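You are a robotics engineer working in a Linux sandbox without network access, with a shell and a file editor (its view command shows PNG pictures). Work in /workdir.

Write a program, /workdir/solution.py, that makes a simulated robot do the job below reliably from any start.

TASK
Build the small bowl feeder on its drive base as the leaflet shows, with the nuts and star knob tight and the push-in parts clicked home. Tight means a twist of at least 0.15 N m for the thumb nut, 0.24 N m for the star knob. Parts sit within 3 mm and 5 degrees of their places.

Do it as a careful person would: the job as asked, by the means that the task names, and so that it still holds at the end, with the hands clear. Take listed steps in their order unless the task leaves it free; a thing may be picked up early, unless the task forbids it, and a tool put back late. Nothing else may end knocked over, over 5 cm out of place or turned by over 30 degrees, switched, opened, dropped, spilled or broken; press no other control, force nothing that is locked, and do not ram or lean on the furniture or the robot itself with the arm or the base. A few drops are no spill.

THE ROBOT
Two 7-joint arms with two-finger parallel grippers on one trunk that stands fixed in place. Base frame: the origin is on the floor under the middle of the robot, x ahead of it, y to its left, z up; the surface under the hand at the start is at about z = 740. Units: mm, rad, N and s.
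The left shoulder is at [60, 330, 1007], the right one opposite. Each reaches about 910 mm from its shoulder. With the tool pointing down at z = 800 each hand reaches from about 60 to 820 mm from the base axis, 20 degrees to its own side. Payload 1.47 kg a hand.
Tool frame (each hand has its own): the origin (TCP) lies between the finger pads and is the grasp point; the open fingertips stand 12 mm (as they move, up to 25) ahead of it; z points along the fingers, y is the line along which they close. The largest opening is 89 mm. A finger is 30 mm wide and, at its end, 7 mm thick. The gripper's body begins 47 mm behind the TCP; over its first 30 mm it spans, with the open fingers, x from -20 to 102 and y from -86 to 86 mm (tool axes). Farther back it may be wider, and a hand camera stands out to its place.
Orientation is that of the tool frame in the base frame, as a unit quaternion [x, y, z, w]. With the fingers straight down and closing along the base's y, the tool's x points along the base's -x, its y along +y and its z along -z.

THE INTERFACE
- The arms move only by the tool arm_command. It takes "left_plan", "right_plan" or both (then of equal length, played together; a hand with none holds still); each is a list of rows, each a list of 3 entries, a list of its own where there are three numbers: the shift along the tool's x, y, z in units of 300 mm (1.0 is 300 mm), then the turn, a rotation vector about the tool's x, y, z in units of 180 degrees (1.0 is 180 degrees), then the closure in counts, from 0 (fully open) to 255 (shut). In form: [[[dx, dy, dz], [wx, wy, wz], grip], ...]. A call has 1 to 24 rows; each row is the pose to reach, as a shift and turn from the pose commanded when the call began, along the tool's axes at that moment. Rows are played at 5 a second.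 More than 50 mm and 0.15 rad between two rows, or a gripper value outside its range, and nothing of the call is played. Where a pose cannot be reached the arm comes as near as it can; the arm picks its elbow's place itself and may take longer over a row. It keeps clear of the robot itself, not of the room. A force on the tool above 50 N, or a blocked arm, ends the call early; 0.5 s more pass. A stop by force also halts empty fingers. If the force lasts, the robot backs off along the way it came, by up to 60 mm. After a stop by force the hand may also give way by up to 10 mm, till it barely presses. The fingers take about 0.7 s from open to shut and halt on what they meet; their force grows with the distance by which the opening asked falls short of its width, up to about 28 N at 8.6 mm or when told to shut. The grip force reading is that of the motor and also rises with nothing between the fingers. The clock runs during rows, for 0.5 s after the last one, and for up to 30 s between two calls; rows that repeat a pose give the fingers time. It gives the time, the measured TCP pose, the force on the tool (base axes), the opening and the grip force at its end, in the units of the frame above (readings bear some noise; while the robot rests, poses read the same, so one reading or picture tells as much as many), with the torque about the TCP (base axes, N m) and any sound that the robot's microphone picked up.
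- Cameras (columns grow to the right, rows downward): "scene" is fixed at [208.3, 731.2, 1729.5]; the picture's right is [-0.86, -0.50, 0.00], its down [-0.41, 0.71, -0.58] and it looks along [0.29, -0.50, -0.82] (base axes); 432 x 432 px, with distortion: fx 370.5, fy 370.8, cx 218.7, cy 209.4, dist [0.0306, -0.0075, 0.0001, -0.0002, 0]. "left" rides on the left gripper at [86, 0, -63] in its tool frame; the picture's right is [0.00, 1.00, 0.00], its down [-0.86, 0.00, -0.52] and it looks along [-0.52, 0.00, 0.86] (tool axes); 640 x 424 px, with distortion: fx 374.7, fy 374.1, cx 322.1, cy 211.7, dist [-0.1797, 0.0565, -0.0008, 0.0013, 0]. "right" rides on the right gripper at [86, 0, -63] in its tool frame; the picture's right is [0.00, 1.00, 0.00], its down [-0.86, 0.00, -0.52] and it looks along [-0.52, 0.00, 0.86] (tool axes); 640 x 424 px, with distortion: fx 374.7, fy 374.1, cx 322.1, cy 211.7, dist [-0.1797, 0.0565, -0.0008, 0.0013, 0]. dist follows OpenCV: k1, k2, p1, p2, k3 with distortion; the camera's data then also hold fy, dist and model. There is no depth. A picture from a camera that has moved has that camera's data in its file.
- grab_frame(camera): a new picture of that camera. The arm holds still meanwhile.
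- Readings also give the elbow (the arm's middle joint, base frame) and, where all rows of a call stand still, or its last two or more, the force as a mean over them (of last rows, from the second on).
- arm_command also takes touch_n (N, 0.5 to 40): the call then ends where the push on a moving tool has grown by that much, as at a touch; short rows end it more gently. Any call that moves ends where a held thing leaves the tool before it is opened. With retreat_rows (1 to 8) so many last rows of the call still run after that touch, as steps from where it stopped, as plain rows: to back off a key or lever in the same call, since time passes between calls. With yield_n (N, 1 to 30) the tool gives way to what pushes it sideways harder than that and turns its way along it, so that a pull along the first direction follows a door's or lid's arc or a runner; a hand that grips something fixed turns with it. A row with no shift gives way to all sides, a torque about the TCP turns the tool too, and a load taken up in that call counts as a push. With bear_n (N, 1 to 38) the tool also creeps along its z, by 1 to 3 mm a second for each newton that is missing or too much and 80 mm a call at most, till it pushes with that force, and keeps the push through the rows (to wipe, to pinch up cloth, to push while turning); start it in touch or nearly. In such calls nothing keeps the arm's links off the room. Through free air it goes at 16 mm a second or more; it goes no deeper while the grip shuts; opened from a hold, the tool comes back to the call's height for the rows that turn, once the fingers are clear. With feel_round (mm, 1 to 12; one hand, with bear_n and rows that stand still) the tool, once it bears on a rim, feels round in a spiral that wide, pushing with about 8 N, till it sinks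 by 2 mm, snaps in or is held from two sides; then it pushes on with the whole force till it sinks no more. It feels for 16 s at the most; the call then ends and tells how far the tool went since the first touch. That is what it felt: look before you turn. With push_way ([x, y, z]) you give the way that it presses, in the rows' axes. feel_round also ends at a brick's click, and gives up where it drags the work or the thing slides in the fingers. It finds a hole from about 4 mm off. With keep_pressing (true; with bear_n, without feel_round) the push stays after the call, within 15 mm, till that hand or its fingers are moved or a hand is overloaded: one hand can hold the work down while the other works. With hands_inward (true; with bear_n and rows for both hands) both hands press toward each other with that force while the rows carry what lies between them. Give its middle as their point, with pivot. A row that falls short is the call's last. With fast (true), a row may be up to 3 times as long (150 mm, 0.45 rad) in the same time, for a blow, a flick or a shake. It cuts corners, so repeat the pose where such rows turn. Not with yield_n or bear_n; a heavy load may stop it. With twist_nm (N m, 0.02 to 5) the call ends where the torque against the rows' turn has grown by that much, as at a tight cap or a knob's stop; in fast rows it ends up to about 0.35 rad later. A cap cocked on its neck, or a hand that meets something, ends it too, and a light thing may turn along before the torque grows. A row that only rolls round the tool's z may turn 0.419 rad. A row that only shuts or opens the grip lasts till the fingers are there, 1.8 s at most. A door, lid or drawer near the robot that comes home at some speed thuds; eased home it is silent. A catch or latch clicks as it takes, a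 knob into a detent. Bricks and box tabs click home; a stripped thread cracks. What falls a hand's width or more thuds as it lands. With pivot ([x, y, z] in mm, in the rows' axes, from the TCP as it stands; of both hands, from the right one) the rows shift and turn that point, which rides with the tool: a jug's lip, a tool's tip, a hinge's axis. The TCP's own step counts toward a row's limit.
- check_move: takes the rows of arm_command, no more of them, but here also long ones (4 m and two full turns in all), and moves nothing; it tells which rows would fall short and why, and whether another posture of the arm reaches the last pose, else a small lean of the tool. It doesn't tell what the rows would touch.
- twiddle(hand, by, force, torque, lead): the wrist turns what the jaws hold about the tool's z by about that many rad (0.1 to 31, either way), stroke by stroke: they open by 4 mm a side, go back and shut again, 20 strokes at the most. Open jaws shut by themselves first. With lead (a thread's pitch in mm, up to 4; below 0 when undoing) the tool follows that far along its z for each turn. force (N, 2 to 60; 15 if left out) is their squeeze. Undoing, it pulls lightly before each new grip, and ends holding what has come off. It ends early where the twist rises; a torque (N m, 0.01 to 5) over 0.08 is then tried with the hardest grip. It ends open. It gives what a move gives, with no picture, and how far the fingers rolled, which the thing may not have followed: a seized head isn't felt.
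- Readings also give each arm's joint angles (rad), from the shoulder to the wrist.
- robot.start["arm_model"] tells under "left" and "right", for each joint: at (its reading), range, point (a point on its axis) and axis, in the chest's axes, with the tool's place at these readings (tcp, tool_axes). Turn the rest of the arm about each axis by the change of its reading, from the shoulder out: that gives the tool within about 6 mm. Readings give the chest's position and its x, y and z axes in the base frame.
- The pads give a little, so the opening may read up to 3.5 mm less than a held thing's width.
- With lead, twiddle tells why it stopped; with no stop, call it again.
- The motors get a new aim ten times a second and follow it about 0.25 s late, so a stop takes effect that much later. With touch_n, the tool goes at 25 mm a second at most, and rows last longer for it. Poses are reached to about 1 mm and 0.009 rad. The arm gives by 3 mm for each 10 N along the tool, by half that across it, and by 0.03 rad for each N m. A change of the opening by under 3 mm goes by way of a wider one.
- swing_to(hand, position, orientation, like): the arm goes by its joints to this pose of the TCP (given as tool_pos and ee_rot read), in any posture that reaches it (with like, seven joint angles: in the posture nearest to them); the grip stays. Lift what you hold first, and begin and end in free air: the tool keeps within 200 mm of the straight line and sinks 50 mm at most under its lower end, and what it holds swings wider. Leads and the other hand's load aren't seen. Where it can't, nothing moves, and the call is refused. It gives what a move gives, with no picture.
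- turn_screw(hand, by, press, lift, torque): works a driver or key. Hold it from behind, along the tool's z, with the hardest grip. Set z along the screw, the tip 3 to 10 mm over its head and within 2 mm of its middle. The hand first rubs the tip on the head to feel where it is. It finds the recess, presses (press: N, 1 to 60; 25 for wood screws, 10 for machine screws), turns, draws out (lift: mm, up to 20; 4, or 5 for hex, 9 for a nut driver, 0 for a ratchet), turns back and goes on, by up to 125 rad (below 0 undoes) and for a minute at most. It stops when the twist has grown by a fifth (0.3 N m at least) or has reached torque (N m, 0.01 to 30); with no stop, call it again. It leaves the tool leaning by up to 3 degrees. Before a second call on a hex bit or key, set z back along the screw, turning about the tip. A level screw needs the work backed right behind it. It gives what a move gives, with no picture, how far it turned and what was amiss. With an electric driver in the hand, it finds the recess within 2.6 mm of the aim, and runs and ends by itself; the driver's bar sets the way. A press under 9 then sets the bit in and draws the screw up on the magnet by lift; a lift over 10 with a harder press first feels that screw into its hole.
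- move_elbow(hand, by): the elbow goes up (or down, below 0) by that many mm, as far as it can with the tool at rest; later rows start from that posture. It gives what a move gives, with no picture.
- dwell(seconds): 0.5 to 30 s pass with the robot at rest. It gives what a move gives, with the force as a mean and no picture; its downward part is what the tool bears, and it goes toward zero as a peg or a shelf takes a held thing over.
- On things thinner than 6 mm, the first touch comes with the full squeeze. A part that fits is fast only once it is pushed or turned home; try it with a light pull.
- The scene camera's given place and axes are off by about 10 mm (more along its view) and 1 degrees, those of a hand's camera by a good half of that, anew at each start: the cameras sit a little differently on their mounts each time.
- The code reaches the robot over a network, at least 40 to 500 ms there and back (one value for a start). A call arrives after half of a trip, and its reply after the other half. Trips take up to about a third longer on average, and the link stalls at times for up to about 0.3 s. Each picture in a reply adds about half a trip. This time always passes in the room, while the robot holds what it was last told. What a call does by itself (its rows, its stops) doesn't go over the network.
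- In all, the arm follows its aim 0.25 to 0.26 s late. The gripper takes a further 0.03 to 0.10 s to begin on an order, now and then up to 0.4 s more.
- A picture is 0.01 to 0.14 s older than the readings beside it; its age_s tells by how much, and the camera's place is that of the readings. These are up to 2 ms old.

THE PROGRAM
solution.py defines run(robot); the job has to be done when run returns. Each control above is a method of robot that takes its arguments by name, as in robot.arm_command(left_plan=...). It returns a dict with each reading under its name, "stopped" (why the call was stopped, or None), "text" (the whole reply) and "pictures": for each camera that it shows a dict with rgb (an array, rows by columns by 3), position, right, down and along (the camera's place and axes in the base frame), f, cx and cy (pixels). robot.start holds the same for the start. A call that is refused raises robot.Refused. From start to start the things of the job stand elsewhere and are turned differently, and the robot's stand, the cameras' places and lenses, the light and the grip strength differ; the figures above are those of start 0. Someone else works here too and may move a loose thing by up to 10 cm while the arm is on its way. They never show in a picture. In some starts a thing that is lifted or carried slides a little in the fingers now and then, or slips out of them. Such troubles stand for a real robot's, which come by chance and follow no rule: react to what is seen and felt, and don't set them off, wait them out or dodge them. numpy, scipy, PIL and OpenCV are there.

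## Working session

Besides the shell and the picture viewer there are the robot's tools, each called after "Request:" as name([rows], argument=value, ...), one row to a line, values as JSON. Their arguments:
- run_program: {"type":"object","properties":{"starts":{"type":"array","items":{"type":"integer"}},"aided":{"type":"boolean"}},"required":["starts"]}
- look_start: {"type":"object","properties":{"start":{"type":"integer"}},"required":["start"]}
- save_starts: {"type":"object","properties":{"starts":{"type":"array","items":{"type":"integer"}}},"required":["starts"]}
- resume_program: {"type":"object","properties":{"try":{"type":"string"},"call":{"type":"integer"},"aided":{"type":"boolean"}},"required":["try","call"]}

Start 0 reads:
t: 0.0
left_tool_pos: [376.2, 109.3, 1131.1]
left_ee_rot: [0.0, 1.0, 0.0, 0.0]
left_ft_force: [0.3, -0.3, 0.3]
left_ft_torque: [0.0, 0.02, 0.01]
left_gripper_width: 88.9
left_grip_force: 0.0
left_joint angles: [0.888, -0.298, -0.225, 1.868, -0.066, 1.567, -2.468]
left_elbow: [44.2, 365.2, 1303.2]
right_tool_pos: [402.6, -228.7, 1047.2]
right_ee_rot: [0.0, 1.0, 0.0, 0.0]
right_ft_force: [0.3, 1.2, 0.3]
right_ft_torque: [-0.04, 0.01, -0.02]
right_gripper_width: 88.8
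right_grip_force: 0.0
right_joint angles: [1.342, -0.658, -0.785, 2.19, -0.452, 1.463, -2.417]
right_elbow: [61.8, -485.4, 1261.9]
chest position: [0.1, 0.0, 1007.1]
chest axes: [[1.0, 0.0004, 0.0], [-0.0004, 1.0, 0.0], [0.0, 0.0, 1.0]]
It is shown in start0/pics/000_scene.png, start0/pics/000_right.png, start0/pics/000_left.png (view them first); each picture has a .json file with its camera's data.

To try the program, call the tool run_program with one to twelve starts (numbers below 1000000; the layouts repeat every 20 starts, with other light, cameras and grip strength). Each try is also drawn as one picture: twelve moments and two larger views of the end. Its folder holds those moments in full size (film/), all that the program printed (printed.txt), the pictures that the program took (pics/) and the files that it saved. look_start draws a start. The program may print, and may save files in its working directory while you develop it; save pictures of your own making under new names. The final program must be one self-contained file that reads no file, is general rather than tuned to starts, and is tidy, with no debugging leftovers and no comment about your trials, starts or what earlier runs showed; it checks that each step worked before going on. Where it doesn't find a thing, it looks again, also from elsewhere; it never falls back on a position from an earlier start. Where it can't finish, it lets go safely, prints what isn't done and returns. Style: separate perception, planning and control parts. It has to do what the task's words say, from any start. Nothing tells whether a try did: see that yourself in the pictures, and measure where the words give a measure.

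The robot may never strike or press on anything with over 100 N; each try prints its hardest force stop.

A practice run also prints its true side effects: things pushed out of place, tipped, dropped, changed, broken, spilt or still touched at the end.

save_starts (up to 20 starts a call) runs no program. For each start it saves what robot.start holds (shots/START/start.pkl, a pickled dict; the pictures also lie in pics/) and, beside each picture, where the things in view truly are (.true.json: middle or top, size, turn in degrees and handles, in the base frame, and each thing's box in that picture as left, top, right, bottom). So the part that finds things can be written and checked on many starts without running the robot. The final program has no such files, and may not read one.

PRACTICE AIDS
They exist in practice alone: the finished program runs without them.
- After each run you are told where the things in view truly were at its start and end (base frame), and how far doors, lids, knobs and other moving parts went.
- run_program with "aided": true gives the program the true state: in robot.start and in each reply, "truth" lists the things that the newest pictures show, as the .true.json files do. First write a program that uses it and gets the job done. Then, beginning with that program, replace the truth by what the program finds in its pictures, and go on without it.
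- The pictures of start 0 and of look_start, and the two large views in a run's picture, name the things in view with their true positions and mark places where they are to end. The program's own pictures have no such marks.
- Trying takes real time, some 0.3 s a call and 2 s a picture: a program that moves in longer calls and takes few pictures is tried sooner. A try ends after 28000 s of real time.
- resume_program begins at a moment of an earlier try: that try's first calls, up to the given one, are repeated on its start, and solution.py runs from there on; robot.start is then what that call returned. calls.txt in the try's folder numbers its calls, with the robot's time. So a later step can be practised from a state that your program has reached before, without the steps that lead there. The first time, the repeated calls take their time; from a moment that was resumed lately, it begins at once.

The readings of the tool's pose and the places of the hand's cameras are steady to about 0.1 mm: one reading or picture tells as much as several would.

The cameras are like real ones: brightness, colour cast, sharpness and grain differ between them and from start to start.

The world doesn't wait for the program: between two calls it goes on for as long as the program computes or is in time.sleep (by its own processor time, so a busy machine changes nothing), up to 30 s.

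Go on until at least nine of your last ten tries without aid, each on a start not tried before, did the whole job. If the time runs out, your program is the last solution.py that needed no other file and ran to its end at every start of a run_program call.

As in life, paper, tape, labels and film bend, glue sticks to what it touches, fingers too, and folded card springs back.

```bash
cd /workdir; ls -laR . | head -60; nproc; free -g; python3 -c "import sys, numpy, scipy, cv2, PIL; print(sys.version, numpy.__version__, scipy.__version__, cv2.__version__)"
```

```text
.:
total 16
drwxr-xr-x  4 agent agent 4096 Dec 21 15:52 .
drwxr-xr-x 22 root  root  4096 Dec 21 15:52 ..
drwxr-xr-x  2 agent agent 4096 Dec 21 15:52 pics
drwxr-xr-x  3 agent agent 4096 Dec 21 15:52 start0

./pics:
total 8
drwxr-xr-x 2 agent agent 4096 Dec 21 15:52 .
drwxr-xr-x 4 agent agent 4096 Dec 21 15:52 ..

./start0:
total 12
drwxr-xr-x 3 agent agent 4096 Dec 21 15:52 .
drwxr-xr-x 4 agent agent 4096 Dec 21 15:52 ..
drwxr-xr-x 2 agent agent 4096 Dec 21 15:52 pics

./start0/pics:
total 1044
drwxr-xr-x 2 agent agent   4096 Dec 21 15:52 .
drwxr-xr-x 3 agent agent   4096 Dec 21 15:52 ..
-rw-r--r-- 1 agent agent    272 Jan  1  1970 000_left.json
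-rw-r--r-- 1 agent agent 377909 Jan  1  1970 000_left.png
-rw-r--r-- 1 agent agent    271 Jan  1  1970 000_right.json
-rw-r--r-- 1 agent agent 367755 Jan  1  1970 000_right.png
-rw-r--r-- 1 agent agent    274 Jan  1  1970 000_scene.json
-rw-r--r-- 1 agent agent 294945 Jan  1  1970 000_scene.png
2
               total        used        free      shared  buff/cache   available
Mem:               3           0           3           0           0           3
Swap:              0           0           0
3.13.15 (main, Aug  5 2026, 12:25:43) [GCC 15.3.0] 2.3.5 1.16.1 4.12.0
```

View /workdir/start0/pics/000_scene.png

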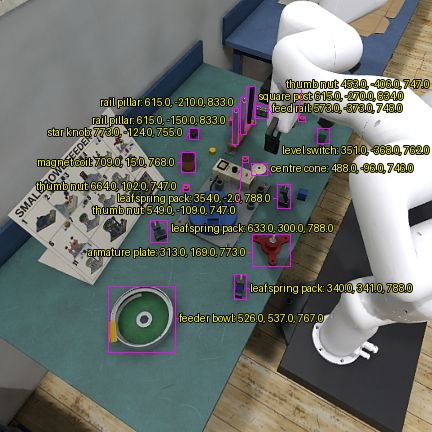

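View /workdir/start0/pics/000_right.png

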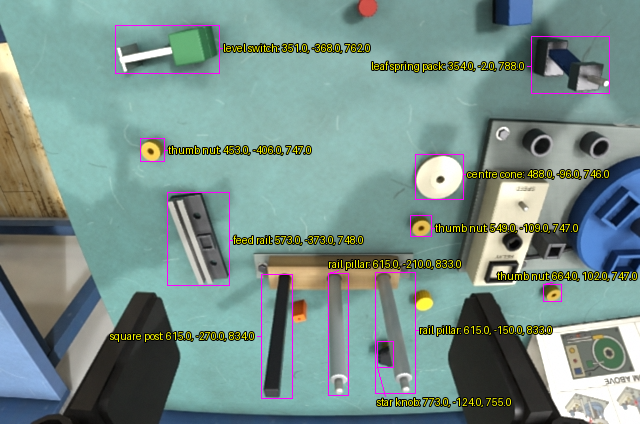

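View /workdir/start0/pics/000_left.png

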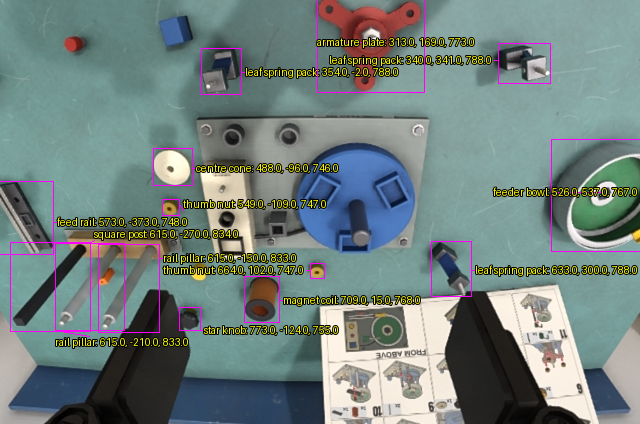

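Request:
save_starts(starts=[0,1,2,3,4,5,6,7,8,9,10,11,12,13,14,15,16,17,18,19])

```text
shots/0: start.pkl, pics/000_scene.true.json, pics/000_right.true.json, pics/000_left.true.json
shots/1: start.pkl, pics/000_scene.true.json, pics/000_right.true.json, pics/000_left.true.json
shots/2: start.pkl, pics/000_scene.true.json, pics/000_right.true.json, pics/000_left.true.json
shots/3: start.pkl, pics/000_scene.true.json, pics/000_right.true.json, pics/000_left.true.json
shots/4: start.pkl, pics/000_scene.true.json, pics/000_right.true.json, pics/000_left.true.json
shots/5: start.pkl, pics/000_scene.true.json, pics/000_right.true.json, pics/000_left.true.json
shots/6: start.pkl, pics/000_scene.true.json, pics/000_right.true.json, pics/000_left.true.json
shots/7: start.pkl, pics/000_scene.true.json, pics/000_right.true.json, pics/000_left.true.json
shots/8: start.pkl, pics/000_scene.true.json, pics/000_right.true.json, pics/000_left.true.json
shots/9: start.pkl, pics/000_scene.true.json, pics/000_right.true.json, pics/000_left.true.json
shots/10: start.pkl, pics/000_scene.true.json, pics/000_right.true.json, pics/000_left.true.json
shots/11: start.pkl, pics/000_scene.true.json, pics/000_right.true.json, pics/000_left.true.json
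shots/12: start.pkl, pics/000_scene.true.json, pics/000_right.true.json, pics/000_left.true.json
shots/13: start.pkl, pics/000_scene.true.json, pics/000_right.true.json, pics/000_left.true.json
shots/14: start.pkl, pics/000_scene.true.json, pics/000_right.true.json, pics/000_left.true.json
shots/15: start.pkl, pics/000_scene.true.json, pics/000_right.true.json, pics/000_left.true.json
shots/16: start.pkl, pics/000_scene.true.json, pics/000_right.true.json, pics/000_left.true.json
shots/17: start.pkl, pics/000_scene.true.json, pics/000_right.true.json, pics/000_left.true.json
shots/18: start.pkl, pics/000_scene.true.json, pics/000_right.true.json, pics/000_left.true.json
shots/19: start.pkl, pics/000_scene.true.json, pics/000_right.true.json, pics/000_left.true.json
```

```bash
cd /workdir; cat start0/pics/*.json; echo; ls -R shots | head -30
```

```text
{"position": [289.1, 109.1, 1194.5], "right": [-0.001, 1.0, 0.0023], "down": [0.8555, -0.0003, 0.5179], "along": [0.5179, 0.0025, -0.8555], "f": 374.7, "cx": 322.1, "cy": 211.7, "fy": 374.1, "dist": [-0.1797, 0.0565, -0.0008, 0.0013, 0], "model": "radial", "age_s": 0.029}{"position": [316.4, -227.5, 1111.1], "right": [-0.0004, 1.0, 0.002], "down": [0.8554, -0.0007, 0.518], "along": [0.518, 0.0019, -0.8554], "f": 374.7, "cx": 322.1, "cy": 211.7, "fy": 374.1, "dist": [-0.1797, 0.0565, -0.0008, 0.0013, 0], "model": "radial", "age_s": 0.039}{"position": [208.3, 731.2, 1729.5], "right": [-0.8641, -0.5034, 0.0], "down": [-0.4114, 0.7062, -0.5762], "along": [0.29, -0.4978, -0.8173], "f": 370.5, "cx": 218.7, "cy": 209.4, "fy": 370.8, "dist": [0.0306, -0.0075, 0.0001, -0.0002, 0], "model": "radial", "age_s": 0.117}
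shots:
0
1
10
11
12
13
14
15
16
17
18
19
2
3
4
5
6
7
8
9

shots/0:
pics
start.pkl

shots/0/pics:
000_left.json
000_left.png
000_left.true.json
```

```bash
cd /workdir; ls shots/0/pics; cat shots/0/pics/000_scene.true.json; echo; python3 -c "
import pickle
s=pickle.load(open('shots/0/start.pkl','rb'))
for k,v in s.items():
    if k=='pictures':
        for c,p in v.items(): print(c,{a:(b if a!='rgb' else b.shape) for a,b in p.items()})
    else: print(k,v)
"
```

```text
000_left.json
000_left.png
000_left.true.json
000_right.json
000_right.png
000_right.true.json
000_scene.json
000_scene.png
000_scene.true.json
{"time_s": 0.0, "things": [{"name": "magnet coil", "centre": [709.0, 15.0, 768.0], "size": [48.0, 46.0, 56.0], "yaw": -93.0, "tilt": 0, "foot_top_z": [740.0, 796.0], "box": [181, 152, 195, 172]}, {"name": "leaf spring pack", "centre": [354.0, -2.0, 788.0], "size": [35.0, 22.0, 97.0], "yaw": 6.0, "tilt": 0, "foot_top_z": [740.0, 837.0], "box": [277, 184, 290, 208]}, {"name": "leaf spring pack", "centre": [633.0, 300.0, 788.0], "size": [35.0, 22.0, 97.0], "yaw": 56.0, "tilt": 0, "foot_top_z": [740.0, 837.0], "box": [150, 220, 167, 242]}, {"name": "leaf spring pack", "centre": [340.0, 341.0, 788.0], "size": [35.0, 22.0, 97.0], "yaw": -75.0, "tilt": 0, "foot_top_z": [740.0, 837.0], "box": [234, 274, 246, 299]}, {"name": "armature plate", "centre": [313.0, 169.0, 773.0], "size": [115.0, 108.0, 67.0], "yaw": 36.0, "tilt": 0, "foot_top_z": [740.0, 807.0], "box": [252, 234, 290, 266]}, {"name": "feeder bowl", "centre": [526.0, 537.0, 767.0], "size": [160.0, 163.0, 54.0], "yaw": 133.0, "tilt": 0, "foot_top_z": [740.0, 794.0], "box": [108, 286, 175, 352]}, {"name": "centre cone", "centre": [488.0, -96.0, 746.0], "size": [52.0, 49.0, 12.0], "yaw": 180.0, "tilt": 0, "foot_top_z":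 [740.0, 752.0], "box": [251, 163, 267, 175]}, {"name": "feed rail", "centre": [573.0, -373.0, 748.0], "size": [124.0, 38.0, 16.0], "yaw": -173.0, "tilt": 0, "foot_top_z": [740.0, 756.0], "box": [254, 105, 268, 118]}, {"name": "square post", "centre": [615.0, -270.0, 834.0], "size": [14.0, 14.0, 180.0], "yaw": -90.0, "tilt": 0, "foot_top_z": [744.0, 924.0], "box": [246, 86, 255, 124]}, {"name": "level switch", "centre": [351.0, -368.0, 762.0], "size": [81.0, 28.0, 44.0], "yaw": 97.0, "tilt": 0, "foot_top_z": [740.0, 784.0], "box": [317, 128, 329, 143]}, {"name": "thumb nut", "centre": [664.0, 102.0, 747.0], "size": [22.0, 21.0, 15.0], "yaw": -98.0, "tilt": 0, "foot_top_z": [740.0, 755.0], "box": [183, 184, 189, 191]}, {"name": "thumb nut", "centre": [453.0, -406.0, 747.0], "size": [22.0, 21.0, 15.0], "yaw": -87.0, "tilt": 0, "foot_top_z": [740.0, 755.0], "box": [298, 116, 305, 121]}, {"name": "thumb nut", "centre": [549.0, -109.0, 747.0], "size": [22.0, 21.0, 15.0], "yaw": 70.0, "tilt": 0, "foot_top_z": [740.0, 755.0], "box": [242, 156, 248, 162]}, {"name": "star knob", "centre": [773.0, -124.0, 755.0], "size": [36.0, 36.0, 29.0], "yaw": 33.0, "tilt": 0, "foot_top_z": [740.0, 769.0], "box": [189, 128, 198, 139]}, {"name": "rail pillar", "centre": [615.0, -150.0, 833.0], "size": [16.0, 16.0, 178.0], "yaw": -90.0, "tilt": 0, "foot_top_z": [744.0, 922.0], "box": [232, 108, 238, 144]}, {"name": "rail pillar", "centre": [615.0, -210.0, 833.0], "size": [16.0, 16.0, 178.0], "yaw": -90.0, "tilt": 0, "foot_top_z": [744.0, 922.0], "box": [240, 97, 246, 134]}]}
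stopped None
text t: 0.0
left_tool_pos: [376.2, 109.3, 1131.1]
left_ee_rot: [0.0, 1.0, 0.0, 0.0]
left_ft_force: [0.3, -0.3, 0.3]
left_ft_torque: [0.0, 0.02, 0.01]
left_gripper_width: 88.9
left_grip_force: 0.0
left_joint angles: [0.888, -0.298, -0.225, 1.868, -0.066, 1.567, -2.468]
left_elbow: [44.2, 365.2, 1303.2]
right_tool_pos: [402.6, -228.7, 1047.2]
right_ee_rot: [0.0, 1.0, 0.0, 0.0]
right_ft_force: [0.3, 1.2, 0.3]
right_ft_torque: [-0.04, 0.01, -0.02]
right_gripper_width: 88.8
right_grip_force: 0.0
right_joint angles: [1.342, -0.658, -0.785, 2.19, -0.452, 1.463, -2.417]
right_elbow: [61.8, -485.4, 1261.9]
chest position: [0.1, 0.0, 1007.1]
chest axes: [[1.0, 0.0004, 0.0], [-0.0004, 1.0, 0.0], [0.0, 0.0, 1.0]]
t 0.0
left_tool_pos [376.2, 109.3, 1131.1]
left_ee_rot [0.0, 1.0, 0.0, 0.0]
left_ft_force [0.3, -0.3, 0.3]
left_ft_torque [0.0, 0.02, 0.01]
left_gripper_width 88.9
left_grip_force 0.0
left_joint angles [0.888, -0.298, -0.225, 1.868, -0.066, 1.567, -2.468]
left_elbow [44.2, 365.2, 1303.2]
right_tool_pos [402.6, -228.7, 1047.2]
right_ee_rot [0.0, 1.0, 0.0, 0.0]
right_ft_force [0.3, 1.2, 0.3]
right_ft_torque [-0.04, 0.01, -0.02]
right_gripper_width 88.8
right_grip_force 0.0
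right_joint angles [1.342, -0.658, -0.785, 2.19, -0.452, 1.463, -2.417]
right_elbow [61.8, -485.4, 1261.9]
chest position [0.1, 0.0, 1007.1]
chest axes [[1.0, 0.0004, 0.0], [-0.0004, 1.0, 0.0], [0.0, 0.0, 1.0]]
scene {'position': array([ 208.3,  731.2, 1729.5]), 'right': array([-0.8641, -0.5034,  0.    ]), 'down': array([-0.4114,  0.7062, -0.5762]), 'along': array([ 0.29  , -0.4978, -0.8173]), 'f': 370.5, 'cx': 218.7, 'cy': 209.4, 'fy': 370.8, 'dist': array([ 0.0306, -0.0075,  0.0001, -0.0002,  0.    ]), 'model': 'radial', 'age_s': 0.117, 'rgb': (432, 432, 3)}
right {'position': array([ 316.4, -227.5, 1111.1]), 'right': array([-4.e-04,  1.e+00,  2.e-03]), 'down': array([ 8.554e-01, -7.000e-04,  5.180e-01]), 'along': array([ 0.518 ,  0.0019, -0.8554]), 'f': 374.7, 'cx': 322.1, 'cy': 211.7, 'fy': 374.1, 'dist': array([-0.1797,  0.0565, -0.0008,  0.0013,  0.    ]), 'model': 'radial', 'age_s': 0.039, 'rgb': (424, 640, 3)}
left {'position': array([ 289.1,  109.1, 1194.5]), 'right': array([-0.001 ,  1.    ,  0.0023]), 'down': array([ 8.555e-01, -3.000e-04,  5.179e-01]), 'along': array([ 0.5179,  0.0025, -0.8555]), 'f': 374.7, 'cx': 322.1, 'cy': 211.7, 'fy': 374.1, 'dist': array([-0.1797,  0.0565, -0.0008,  0.0013,  0.    ]), 'model': 'radial', 'age_s': 0.029, 'rgb': (424, 640, 3)}
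arm_model {'left': {'at': [0.88855, -0.29915, -0.2248, 1.86698, -0.06615, 1.56661, -2.46737], 'range': [[-3.05433, 3.05433], [-2.02458, 2.05949], [-3.05433, 3.05433], [-0.05236, 3.15905], [-3.05433, 3.05433], [-1.65806, 3.10669], [-3.05433, 3.05433]], 'point': [[60.0, 330.0, 0.0], [60.0, 330.0, 0.0], [5.6, 397.0, 280.0], [45.5, 366.4, 295.1], [316.6, 156.5, 371.0], [316.6, 156.5, 371.0], [376.0, 109.1, 274.0]], 'axis': [[0.0, 0.0, -1.0], [0.7762, 0.6305, 0.0], [0.1858, -0.2287, -0.9556], [0.6223, 0.78, -0.0657], [-0.7815, 0.6239, 0.0042], [0.6239, 0.7815, 0.0004], [-0.0003, -0.0002, 1.0]], 'slides': [False, False, False, False, False, False, False], 'tcp': [376.0, 109.2, 124.2], 'tool_axes': [[-1.0, -0.0004, -0.0003], [-0.0004, 1.0, 0.0002], [0.0003, 0.0002, -1.0]]}, 'right': {'at': [1.34286, -0.65851, -0.78627, 2.19074, -0.45152, 1.46276, -2.41658], 'range': [[-3.05433, 3.05433], [-2.02458, 2.05949], [-3.05433, 3.05433], [-0.05236, 3.15905], [-3.05433, 3.05433], [-1.65806, 3.10669], [-3.05433, 3.05433]], 'point': [[60.0, -330.0, 0.0], [60.0, -330.0, 0.0], [19.5, -504.6, 231.7], [62.3, -484.5, 254.4], [345.2, -279.0, 287.0], [345.2, -279.0, 287.0], [402.2, -228.7, 190.0]], 'axis': [[0.0, 0.0, 1.0], [-0.9741, 0.226, 0.0], [-0.1383, -0.5961, 0.7909], [-0.5617, 0.7049, 0.433], [0.7443, 0.6591, -0.1076], [-0.6631, 0.7486, -0.0008], [0.0007, -0.0004, -1.0]], 'slides': [False, False, False, False, False, False, False], 'tcp': [402.3, -228.7, 40.2], 'tool_axes': [[-1.0, 0.0001, -0.0007], [0.0001, 1.0, -0.0004], [0.0007, -0.0004, -1.0]]}}
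```

```bash
cd /workdir; mkdir -p v; python3 -c "
import cv2
for c in ['scene','left','right']:
    im=cv2.imread(f'shots/0/pics/000_{c}.png'); cv2.imwrite(f'v/s0_{c}.png',cv2.resize(im,None,fx=2.5,fy=2.5,interpolation=cv2.INTER_CUBIC))
"
```

```text
(no output)
```

View /workdir/v/s0_scene.png

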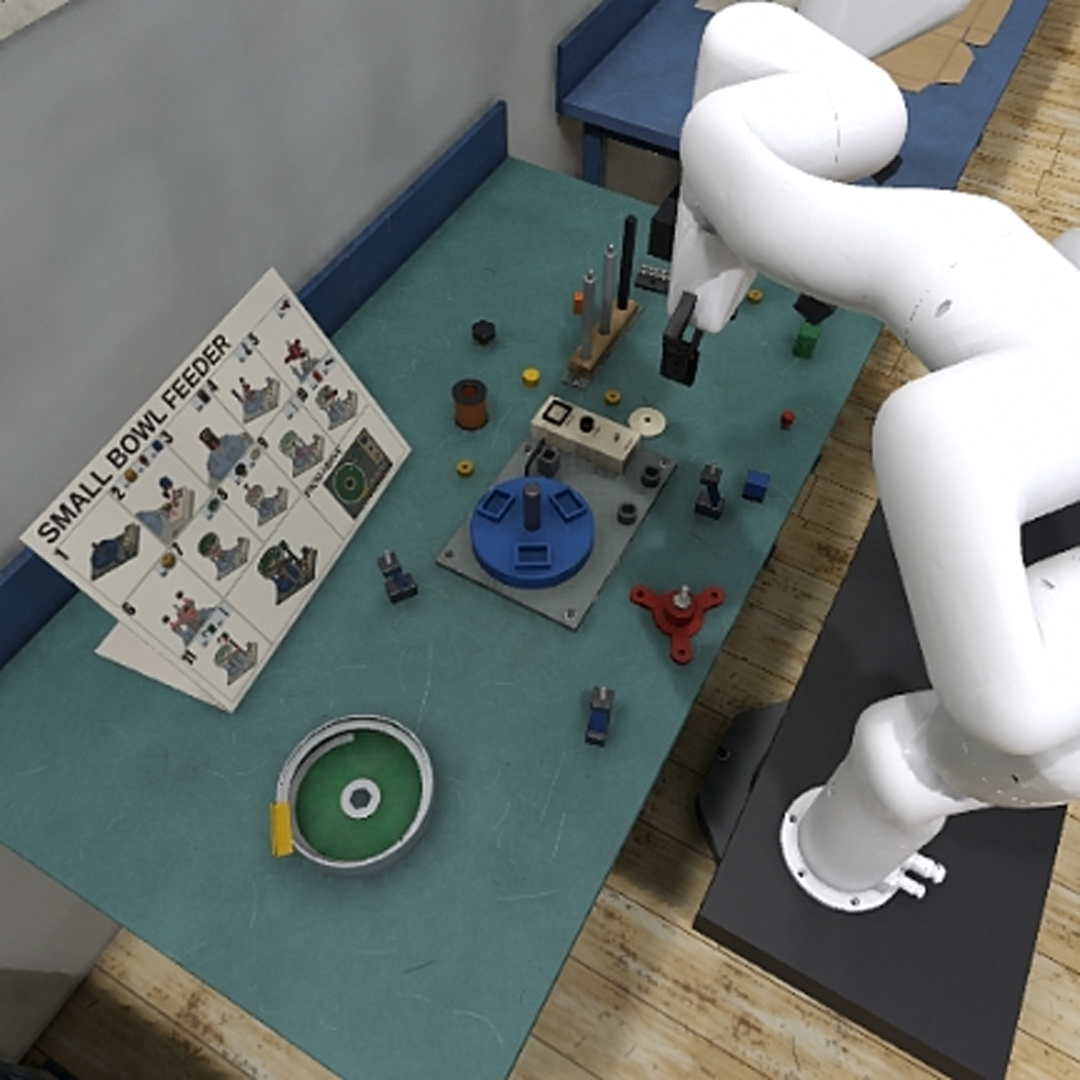

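View /workdir/v/s0_left.png

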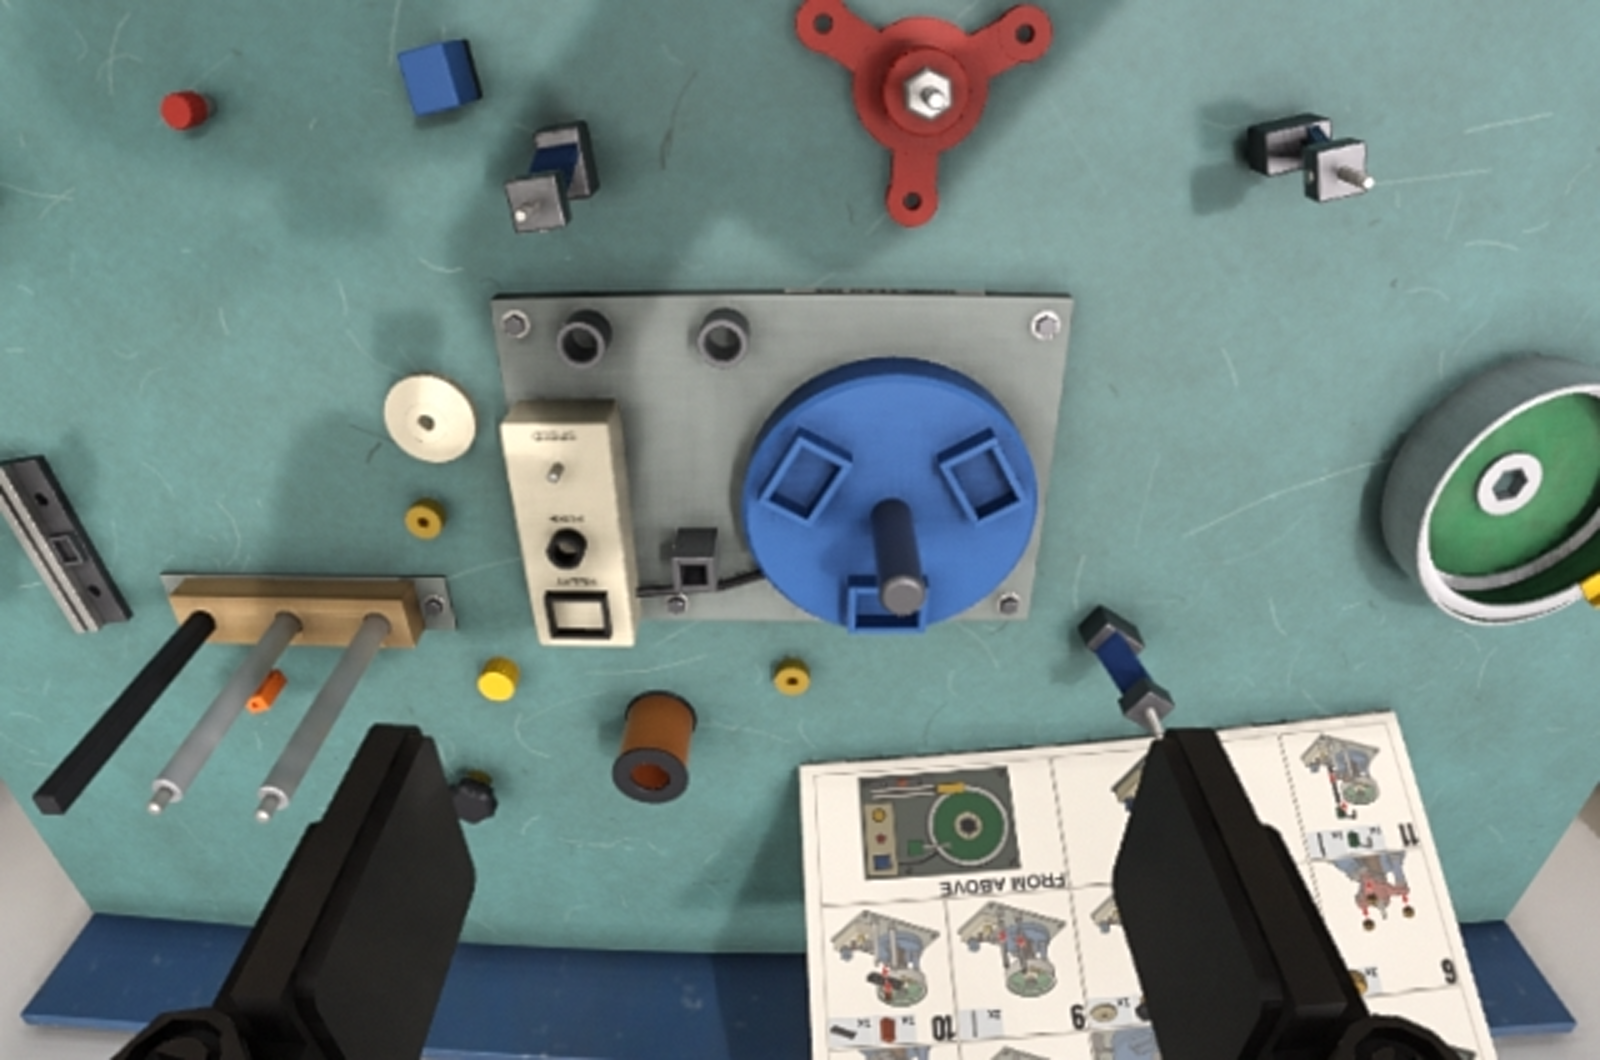

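View /workdir/v/s0_right.png

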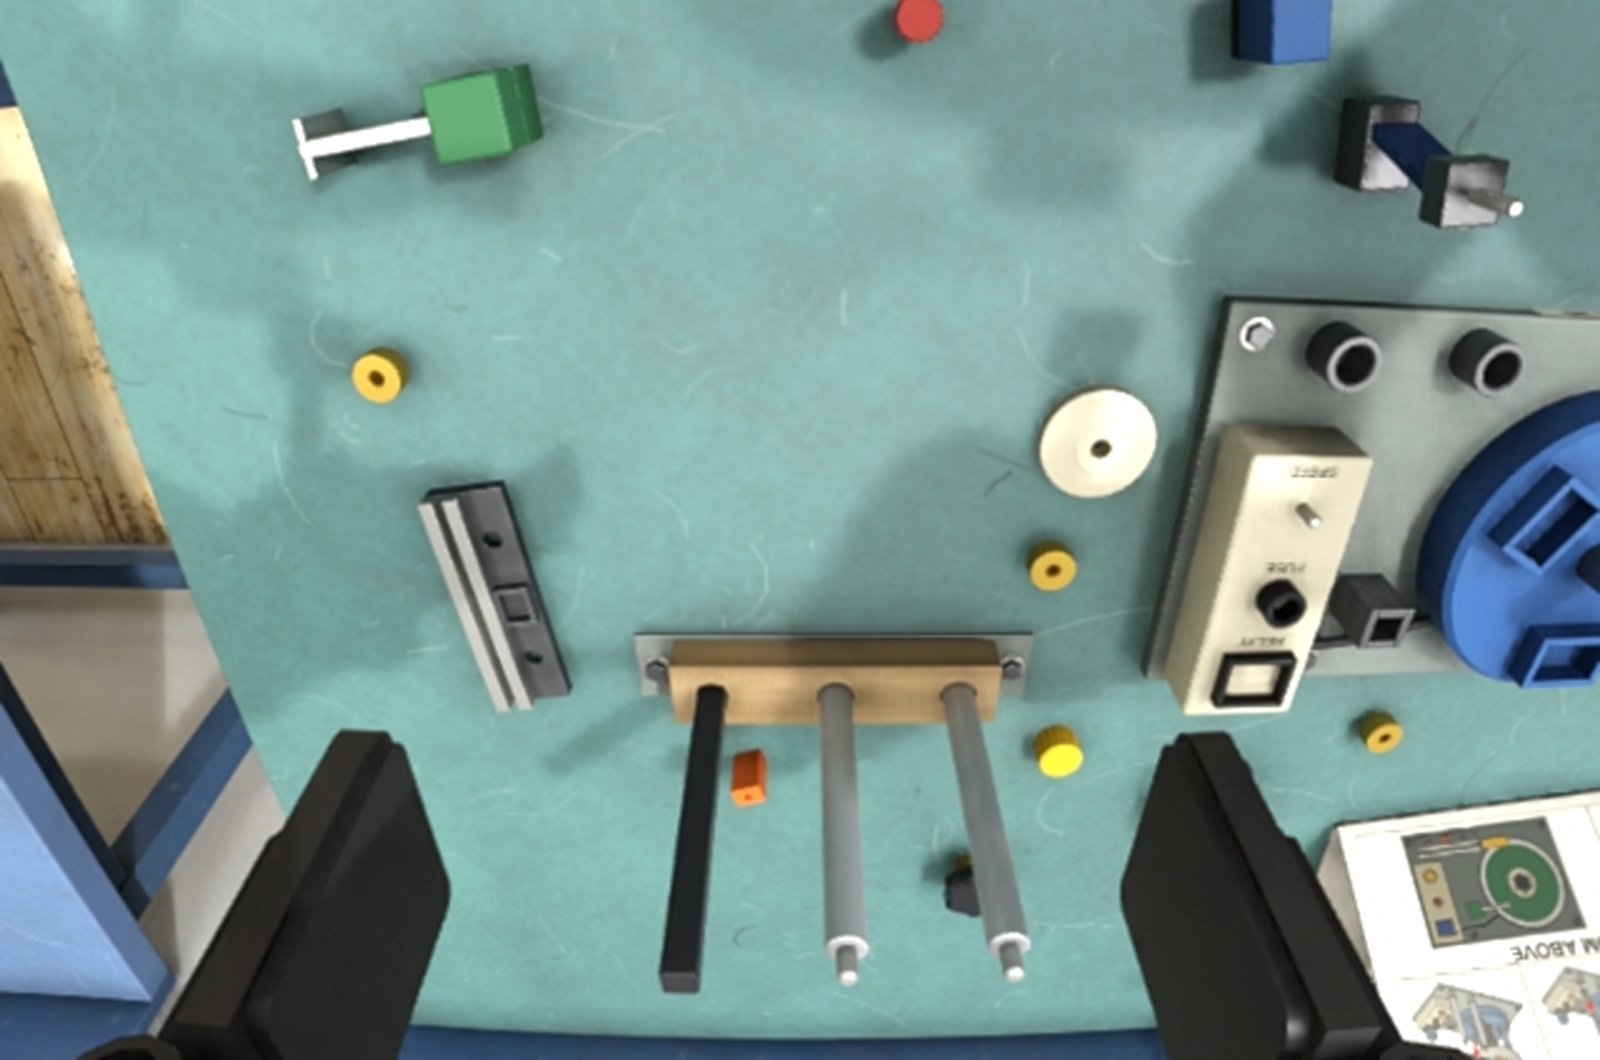

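```bash
cd /workdir; python3 -c "
import json
for s in range(20):
    seen={}
    for c in ['scene','left','right']:
        for t in json.load(open(f'shots/{s}/pics/000_{c}.true.json'))['things']:
            seen[(t['name'],tuple(t.get('centre',t.get('top',[]))))]=t
    print('---',s,len(seen))
    if s<4:
        for k,t in sorted(seen.items()): print({a:b for a,b in t.items() if a!='box'})
    else: print(sorted(set(k[0] for k in seen)))
"
```

```text
--- 0 16
{'name': 'armature plate', 'centre': [313.0, 169.0, 773.0], 'size': [115.0, 108.0, 67.0], 'yaw': 36.0, 'tilt': 0, 'foot_top_z': [740.0, 807.0]}
{'name': 'centre cone', 'centre': [488.0, -96.0, 746.0], 'size': [52.0, 49.0, 12.0], 'yaw': 180.0, 'tilt': 0, 'foot_top_z': [740.0, 752.0]}
{'name': 'feed rail', 'centre': [573.0, -373.0, 748.0], 'size': [124.0, 38.0, 16.0], 'yaw': -173.0, 'tilt': 0, 'foot_top_z': [740.0, 756.0]}
{'name': 'feeder bowl', 'centre': [526.0, 537.0, 767.0], 'size': [160.0, 163.0, 54.0], 'yaw': 133.0, 'tilt': 0, 'foot_top_z': [740.0, 794.0]}
{'name': 'leaf spring pack', 'centre': [340.0, 341.0, 788.0], 'size': [35.0, 22.0, 97.0], 'yaw': -75.0, 'tilt': 0, 'foot_top_z': [740.0, 837.0]}
{'name': 'leaf spring pack', 'centre': [354.0, -2.0, 788.0], 'size': [35.0, 22.0, 97.0], 'yaw': 6.0, 'tilt': 0, 'foot_top_z': [740.0, 837.0]}
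{'name': 'leaf spring pack', 'centre': [633.0, 300.0, 788.0], 'size': [35.0, 22.0, 97.0], 'yaw': 56.0, 'tilt': 0, 'foot_top_z': [740.0, 837.0]}
{'name': 'level switch', 'centre': [351.0, -368.0, 762.0], 'size': [81.0, 28.0, 44.0], 'yaw': 97.0, 'tilt': 0, 'foot_top_z': [740.0, 784.0]}
{'name': 'magnet coil', 'centre': [709.0, 15.0, 768.0], 'size': [48.0, 46.0, 56.0], 'yaw': -93.0, 'tilt': 0, 'foot_top_z': [740.0, 796.0]}
{'name': 'rail pillar', 'centre': [615.0, -210.0, 833.0], 'size': [16.0, 16.0, 178.0], 'yaw': -90.0, 'tilt': 0, 'foot_top_z': [744.0, 922.0]}
{'name': 'rail pillar', 'centre': [615.0, -150.0, 833.0], 'size': [16.0, 16.0, 178.0], 'yaw': -90.0, 'tilt': 0, 'foot_top_z': [744.0, 922.0]}
{'name': 'square post', 'centre': [615.0, -270.0, 834.0], 'size': [14.0, 14.0, 180.0], 'yaw': -90.0, 'tilt': 0, 'foot_top_z': [744.0, 924.0]}
{'name': 'star knob', 'centre': [773.0, -124.0, 755.0], 'size': [36.0, 36.0, 29.0], 'yaw': 33.0, 'tilt': 0, 'foot_top_z': [740.0, 769.0]}
{'name': 'thumb nut', 'centre': [453.0, -406.0, 747.0], 'size': [22.0, 21.0, 15.0], 'yaw': -87.0, 'tilt': 0, 'foot_top_z': [740.0, 755.0]}
{'name': 'thumb nut', 'centre': [549.0, -109.0, 747.0], 'size': [22.0, 21.0, 15.0], 'yaw': 70.0, 'tilt': 0, 'foot_top_z': [740.0, 755.0]}
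{'name': 'thumb nut', 'centre': [664.0, 102.0, 747.0], 'size': [22.0, 21.0, 15.0], 'yaw': -98.0, 'tilt': 0, 'foot_top_z': [740.0, 755.0]}
--- 1 16
{'name': 'armature plate', 'centre': [405.0, 349.0, 773.0], 'size': [115.0, 108.0, 67.0], 'yaw': -73.0, 'tilt': 0, 'foot_top_z': [740.0, 807.0]}
{'name': 'centre cone', 'centre': [767.0, -299.0, 746.0], 'size': [52.0, 49.0, 12.0], 'yaw': 44.0, 'tilt': 0, 'foot_top_z': [740.0, 752.0]}
{'name': 'feed rail', 'centre': [386.0, -188.0, 748.0], 'size': [124.0, 38.0, 16.0], 'yaw': 55.0, 'tilt': 0, 'foot_top_z': [740.0, 756.0]}
{'name': 'feeder bowl', 'centre': [610.0, 300.0, 767.0], 'size': [160.0, 163.0, 54.0], 'yaw': 76.0, 'tilt': 0, 'foot_top_z': [740.0, 794.0]}
{'name': 'leaf spring pack', 'centre': [411.0, 118.0, 788.0], 'size': [35.0, 22.0, 97.0], 'yaw': 61.0, 'tilt': 0, 'foot_top_z': [740.0, 837.0]}
{'name': 'leaf spring pack', 'centre': [436.0, -63.0, 788.0], 'size': [35.0, 22.0, 97.0], 'yaw': -95.0, 'tilt': 0, 'foot_top_z': [740.0, 837.0]}
{'name': 'leaf spring pack', 'centre': [666.0, 134.0, 788.0], 'size': [35.0, 22.0, 97.0], 'yaw': -88.0, 'tilt': 0, 'foot_top_z': [740.0, 837.0]}
{'name': 'level switch', 'centre': [804.0, -399.0, 762.0], 'size': [81.0, 28.0, 44.0], 'yaw': -173.0, 'tilt': 0, 'foot_top_z': [740.0, 784.0]}
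{'name': 'magnet coil', 'centre': [529.0, 157.0, 768.0], 'size': [48.0, 46.0, 56.0], 'yaw': -7.0, 'tilt': 0, 'foot_top_z': [740.0, 796.0]}
{'name': 'rail pillar', 'centre': [665.0, -360.0, 833.0], 'size': [16.0, 16.0, 178.0], 'yaw': -90.0, 'tilt': 0, 'foot_top_z': [744.0, 922.0]}
{'name': 'rail pillar', 'centre': [665.0, -300.0, 833.0], 'size': [16.0, 16.0, 178.0], 'yaw': -90.0, 'tilt': 0, 'foot_top_z': [744.0, 922.0]}
{'name': 'square post', 'centre': [665.0, -420.0, 834.0], 'size': [14.0, 14.0, 180.0], 'yaw': -90.0, 'tilt': 0, 'foot_top_z': [744.0, 924.0]}
{'name': 'star knob', 'centre': [491.0, -346.0, 755.0], 'size': [36.0, 36.0, 29.0], 'yaw': 162.0, 'tilt': 0, 'foot_top_z': [740.0, 769.0]}
{'name': 'thumb nut', 'centre': [548.0, -352.0, 747.0], 'size': [22.0, 21.0, 15.0], 'yaw': 33.0, 'tilt': 0, 'foot_top_z': [740.0, 755.0]}
{'name': 'thumb nut', 'centre': [564.0, -216.0, 747.0], 'size': [22.0, 21.0, 15.0], 'yaw': 134.0, 'tilt': 0, 'foot_top_z': [740.0, 755.0]}
{'name': 'thumb nut', 'centre': [700.0, -137.0, 747.0], 'size': [22.0, 21.0, 15.0], 'yaw': 154.0, 'tilt': 0, 'foot_top_z': [740.0, 755.0]}
--- 2 16
{'name': 'armature plate', 'centre': [307.0, 391.0, 773.0], 'size': [115.0, 108.0, 67.0], 'yaw': -114.0, 'tilt': 0, 'foot_top_z': [740.0, 807.0]}
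{'name': 'centre cone', 'centre': [283.0, -411.0, 746.0], 'size': [52.0, 49.0, 12.0], 'yaw': -11.0, 'tilt': 0, 'foot_top_z': [740.0, 752.0]}
{'name': 'feed rail', 'centre': [437.0, -358.0, 748.0], 'size': [124.0, 38.0, 16.0], 'yaw': 47.0, 'tilt': 0, 'foot_top_z': [740.0, 756.0]}
{'name': 'feeder bowl', 'centre': [524.0, 364.0, 767.0], 'size': [160.0, 163.0, 54.0], 'yaw': 109.0, 'tilt': 0, 'foot_top_z': [740.0, 794.0]}
{'name': 'leaf spring pack', 'centre': [263.0, 256.0, 788.0], 'size': [35.0, 22.0, 97.0], 'yaw': -117.0, 'tilt': 0, 'foot_top_z': [740.0, 837.0]}
{'name': 'leaf spring pack', 'centre': [290.0, 69.0, 788.0], 'size': [35.0, 22.0, 97.0], 'yaw': -165.0, 'tilt': 0, 'foot_top_z': [740.0, 837.0]}
{'name': 'leaf spring pack', 'centre': [371.0, 221.0, 788.0], 'size': [35.0, 22.0, 97.0], 'yaw': -162.0, 'tilt': 0, 'foot_top_z': [740.0, 837.0]}
{'name': 'level switch', 'centre': [444.0, -230.0, 762.0], 'size': [81.0, 28.0, 44.0], 'yaw': -63.0, 'tilt': 0, 'foot_top_z': [740.0, 784.0]}
{'name': 'magnet coil', 'centre': [558.0, 214.0, 768.0], 'size': [48.0, 46.0, 56.0], 'yaw': -38.0, 'tilt': 0, 'foot_top_z': [740.0, 796.0]}
{'name': 'rail pillar', 'centre': [565.0, -310.0, 833.0], 'size': [16.0, 16.0, 178.0], 'yaw': -90.0, 'tilt': 0, 'foot_top_z': [744.0, 922.0]}
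{'name': 'rail pillar', 'centre': [565.0, -250.0, 833.0], 'size': [16.0, 16.0, 178.0], 'yaw': -90.0, 'tilt': 0, 'foot_top_z': [744.0, 922.0]}
{'name': 'square post', 'centre': [565.0, -370.0, 834.0], 'size': [14.0, 14.0, 180.0], 'yaw': -90.0, 'tilt': 0, 'foot_top_z': [744.0, 924.0]}
{'name': 'star knob', 'centre': [301.0, -494.0, 755.0], 'size': [36.0, 36.0, 29.0], 'yaw': 55.0, 'tilt': 0, 'foot_top_z': [740.0, 769.0]}
{'name': 'thumb nut', 'centre': [311.0, -194.0, 747.0], 'size': [22.0, 21.0, 15.0], 'yaw': -133.0, 'tilt': 0, 'foot_top_z': [740.0, 755.0]}
{'name': 'thumb nut', 'centre': [313.0, -123.0, 747.0], 'size': [22.0, 21.0, 15.0], 'yaw': 92.0, 'tilt': 0, 'foot_top_z': [740.0, 755.0]}
{'name': 'thumb nut', 'centre': [698.0, -143.0, 747.0], 'size': [22.0, 21.0, 15.0], 'yaw': -176.0, 'tilt': 0, 'foot_top_z': [740.0, 755.0]}
--- 3 16
{'name': 'armature plate', 'centre': [342.0, 473.0, 773.0], 'size': [115.0, 108.0, 67.0], 'yaw': 58.0, 'tilt': 0, 'foot_top_z': [740.0, 807.0]}
{'name': 'centre cone', 'centre': [727.0, -308.0, 746.0], 'size': [52.0, 49.0, 12.0], 'yaw': 52.0, 'tilt': 0, 'foot_top_z': [740.0, 752.0]}
{'name': 'feed rail', 'centre': [419.0, -440.0, 748.0], 'size': [124.0, 38.0, 16.0], 'yaw': -4.0, 'tilt': 0, 'foot_top_z': [740.0, 756.0]}
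{'name': 'feeder bowl', 'centre': [538.0, 492.0, 767.0], 'size': [160.0, 163.0, 54.0], 'yaw': 73.0, 'tilt': 0, 'foot_top_z': [740.0, 794.0]}
{'name': 'leaf spring pack', 'centre': [359.0, 262.0, 788.0], 'size': [35.0, 22.0, 97.0], 'yaw': -79.0, 'tilt': 0, 'foot_top_z': [740.0, 837.0]}
{'name': 'leaf spring pack', 'centre': [457.0, 327.0, 788.0], 'size': [35.0, 22.0, 97.0], 'yaw': -87.0, 'tilt': 0, 'foot_top_z': [740.0, 837.0]}
{'name': 'leaf spring pack', 'centre': [684.0, 159.0, 788.0], 'size': [35.0, 22.0, 97.0], 'yaw': -18.0, 'tilt': 0, 'foot_top_z': [740.0, 837.0]}
{'name': 'level switch', 'centre': [333.0, 137.0, 762.0], 'size': [81.0, 28.0, 44.0], 'yaw': -26.0, 'tilt': 0, 'foot_top_z': [740.0, 784.0]}
{'name': 'magnet coil', 'centre': [585.0, 310.0, 768.0], 'size': [48.0, 46.0, 56.0], 'yaw': -98.0, 'tilt': 0, 'foot_top_z': [740.0, 796.0]}
{'name': 'rail pillar', 'centre': [615.0, -210.0, 833.0], 'size': [16.0, 16.0, 178.0], 'yaw': -90.0, 'tilt': 0, 'foot_top_z': [744.0, 922.0]}
{'name': 'rail pillar', 'centre': [615.0, -150.0, 833.0], 'size': [16.0, 16.0, 178.0], 'yaw': -90.0, 'tilt': 0, 'foot_top_z': [744.0, 922.0]}
{'name': 'square post', 'centre': [615.0, -270.0, 834.0], 'size': [14.0, 14.0, 180.0], 'yaw': -90.0, 'tilt': 0, 'foot_top_z': [744.0, 924.0]}
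{'name': 'star knob', 'centre': [405.0, -194.0, 755.0], 'size': [36.0, 36.0, 29.0], 'yaw': -177.0, 'tilt': 0, 'foot_top_z': [740.0, 769.0]}
{'name': 'thumb nut', 'centre': [374.0, -41.0, 747.0], 'size': [22.0, 21.0, 15.0], 'yaw': 37.0, 'tilt': 0, 'foot_top_z': [740.0, 755.0]}
{'name': 'thumb nut', 'centre': [461.0, -83.0, 747.0], 'size': [22.0, 21.0, 15.0], 'yaw': 96.0, 'tilt': 0, 'foot_top_z': [740.0, 755.0]}
{'name': 'thumb nut', 'centre': [531.0, -331.0, 747.0], 'size': [22.0, 21.0, 15.0], 'yaw': 49.0, 'tilt': 0, 'foot_top_z': [740.0, 755.0]}
--- 4 16
['armature plate', 'centre cone', 'feed rail', 'feeder bowl', 'leaf spring pack', 'level switch', 'magnet coil', 'rail pillar', 'square post', 'star knob', 'thumb nut']
--- 5 16
['armature plate', 'centre cone', 'feed rail', 'feeder bowl', 'leaf spring pack', 'level switch', 'magnet coil', 'rail pillar', 'square post', 'star knob', 'thumb nut']
--- 6 16
['armature plate', 'centre cone', 'feed rail', 'feeder bowl', 'leaf spring pack', 'level switch', 'magnet coil', 'rail pillar', 'square post', 'star knob', 'thumb nut']
--- 7 16
['armature plate', 'centre cone', 'feed rail', 'feeder bowl', 'leaf spring pack', 'level switch', 'magnet coil', 'rail pillar', 'square post', 'star knob', 'thumb nut']
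--- 8 16
['armature plate', 'centre cone', 'feed rail', 'feeder bowl', 'leaf spring pack', 'level switch', 'magnet coil', 'rail pillar', 'square post', 'star knob', 'thumb nut']
--- 9 16
['armature plate', 'centre cone', 'feed rail', 'feeder bowl', 'leaf spring pack', 'level switch', 'magnet coil', 'rail pillar', 'square post', 'star knob', 'thumb nut']
--- 10 16
['armature plate', 'centre cone', 'feed rail', 'feeder bowl', 'leaf spring pack', 'level switch', 'magnet coil', 'rail pillar', 'square post', 'star knob', 'thumb nut']
--- 11 16
['armature plate', 'centre cone', 'feed rail', 'feeder bowl', 'leaf spring pack', 'level switch', 'magnet coil', 'rail pillar', 'square post', 'star knob', 'thumb nut']
--- 12 16
['armature plate', 'centre cone', 'feed rail', 'feeder bowl', 'leaf spring pack', 'level switch', 'magnet coil', 'rail pillar', 'square post', 'star knob', 'thumb nut']
--- 13 16
['armature plate', 'centre cone', 'feed rail', 'feeder bowl', 'leaf spring pack', 'level switch', 'magnet coil', 'rail pillar', 'square post', 'star knob', 'thumb nut']
--- 14 16
['armature plate', 'centre cone', 'feed rail', 'feeder bowl', 'leaf spring pack', 'level switch', 'magnet coil', 'rail pillar', 'square post', 'star knob', 'thumb nut']
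--- 15 16
['armature plate', 'centre cone', 'feed rail', 'feeder bowl', 'leaf spring pack', 'level switch', 'magnet coil', 'rail pillar', 'square post', 'star knob', 'thumb nut']
--- 16 16
['armature plate', 'centre cone', 'feed rail', 'feeder bowl', 'leaf spring pack', 'level switch', 'magnet coil', 'rail pillar', 'square post', 'star knob', 'thumb nut']
--- 17 16
['armature plate', 'centre cone', 'feed rail', 'feeder bowl', 'leaf spring pack', 'level switch', 'magnet coil', 'rail pillar', 'square post', 'star knob', 'thumb nut']
--- 18 16
['armature plate', 'centre cone', 'feed rail', 'feeder bowl', 'leaf spring pack', 'level switch', 'magnet coil', 'rail pillar', 'square post', 'star knob', 'thumb nut']
--- 19 16
['armature plate', 'centre cone', 'feed rail', 'feeder bowl', 'leaf spring pack', 'level switch', 'magnet coil', 'rail pillar', 'square post', 'star knob', 'thumb nut']
```

```bash
cd /workdir; python3 -c "
import cv2, numpy as np
ims=[cv2.imread(f'shots/{s}/pics/000_scene.png') for s in range(20)]
print(set(i.shape for i in ims))
for k in range(2):
    sub=ims[k*10:k*10+10]+[np.zeros_like(ims[0])]*2
    cv2.imwrite(f'v/scenes{k}.png',np.vstack([np.hstack(sub[r*4:r*4+4]) for r in range(3)]))
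"
```

```text
{(432, 432, 3)}
```

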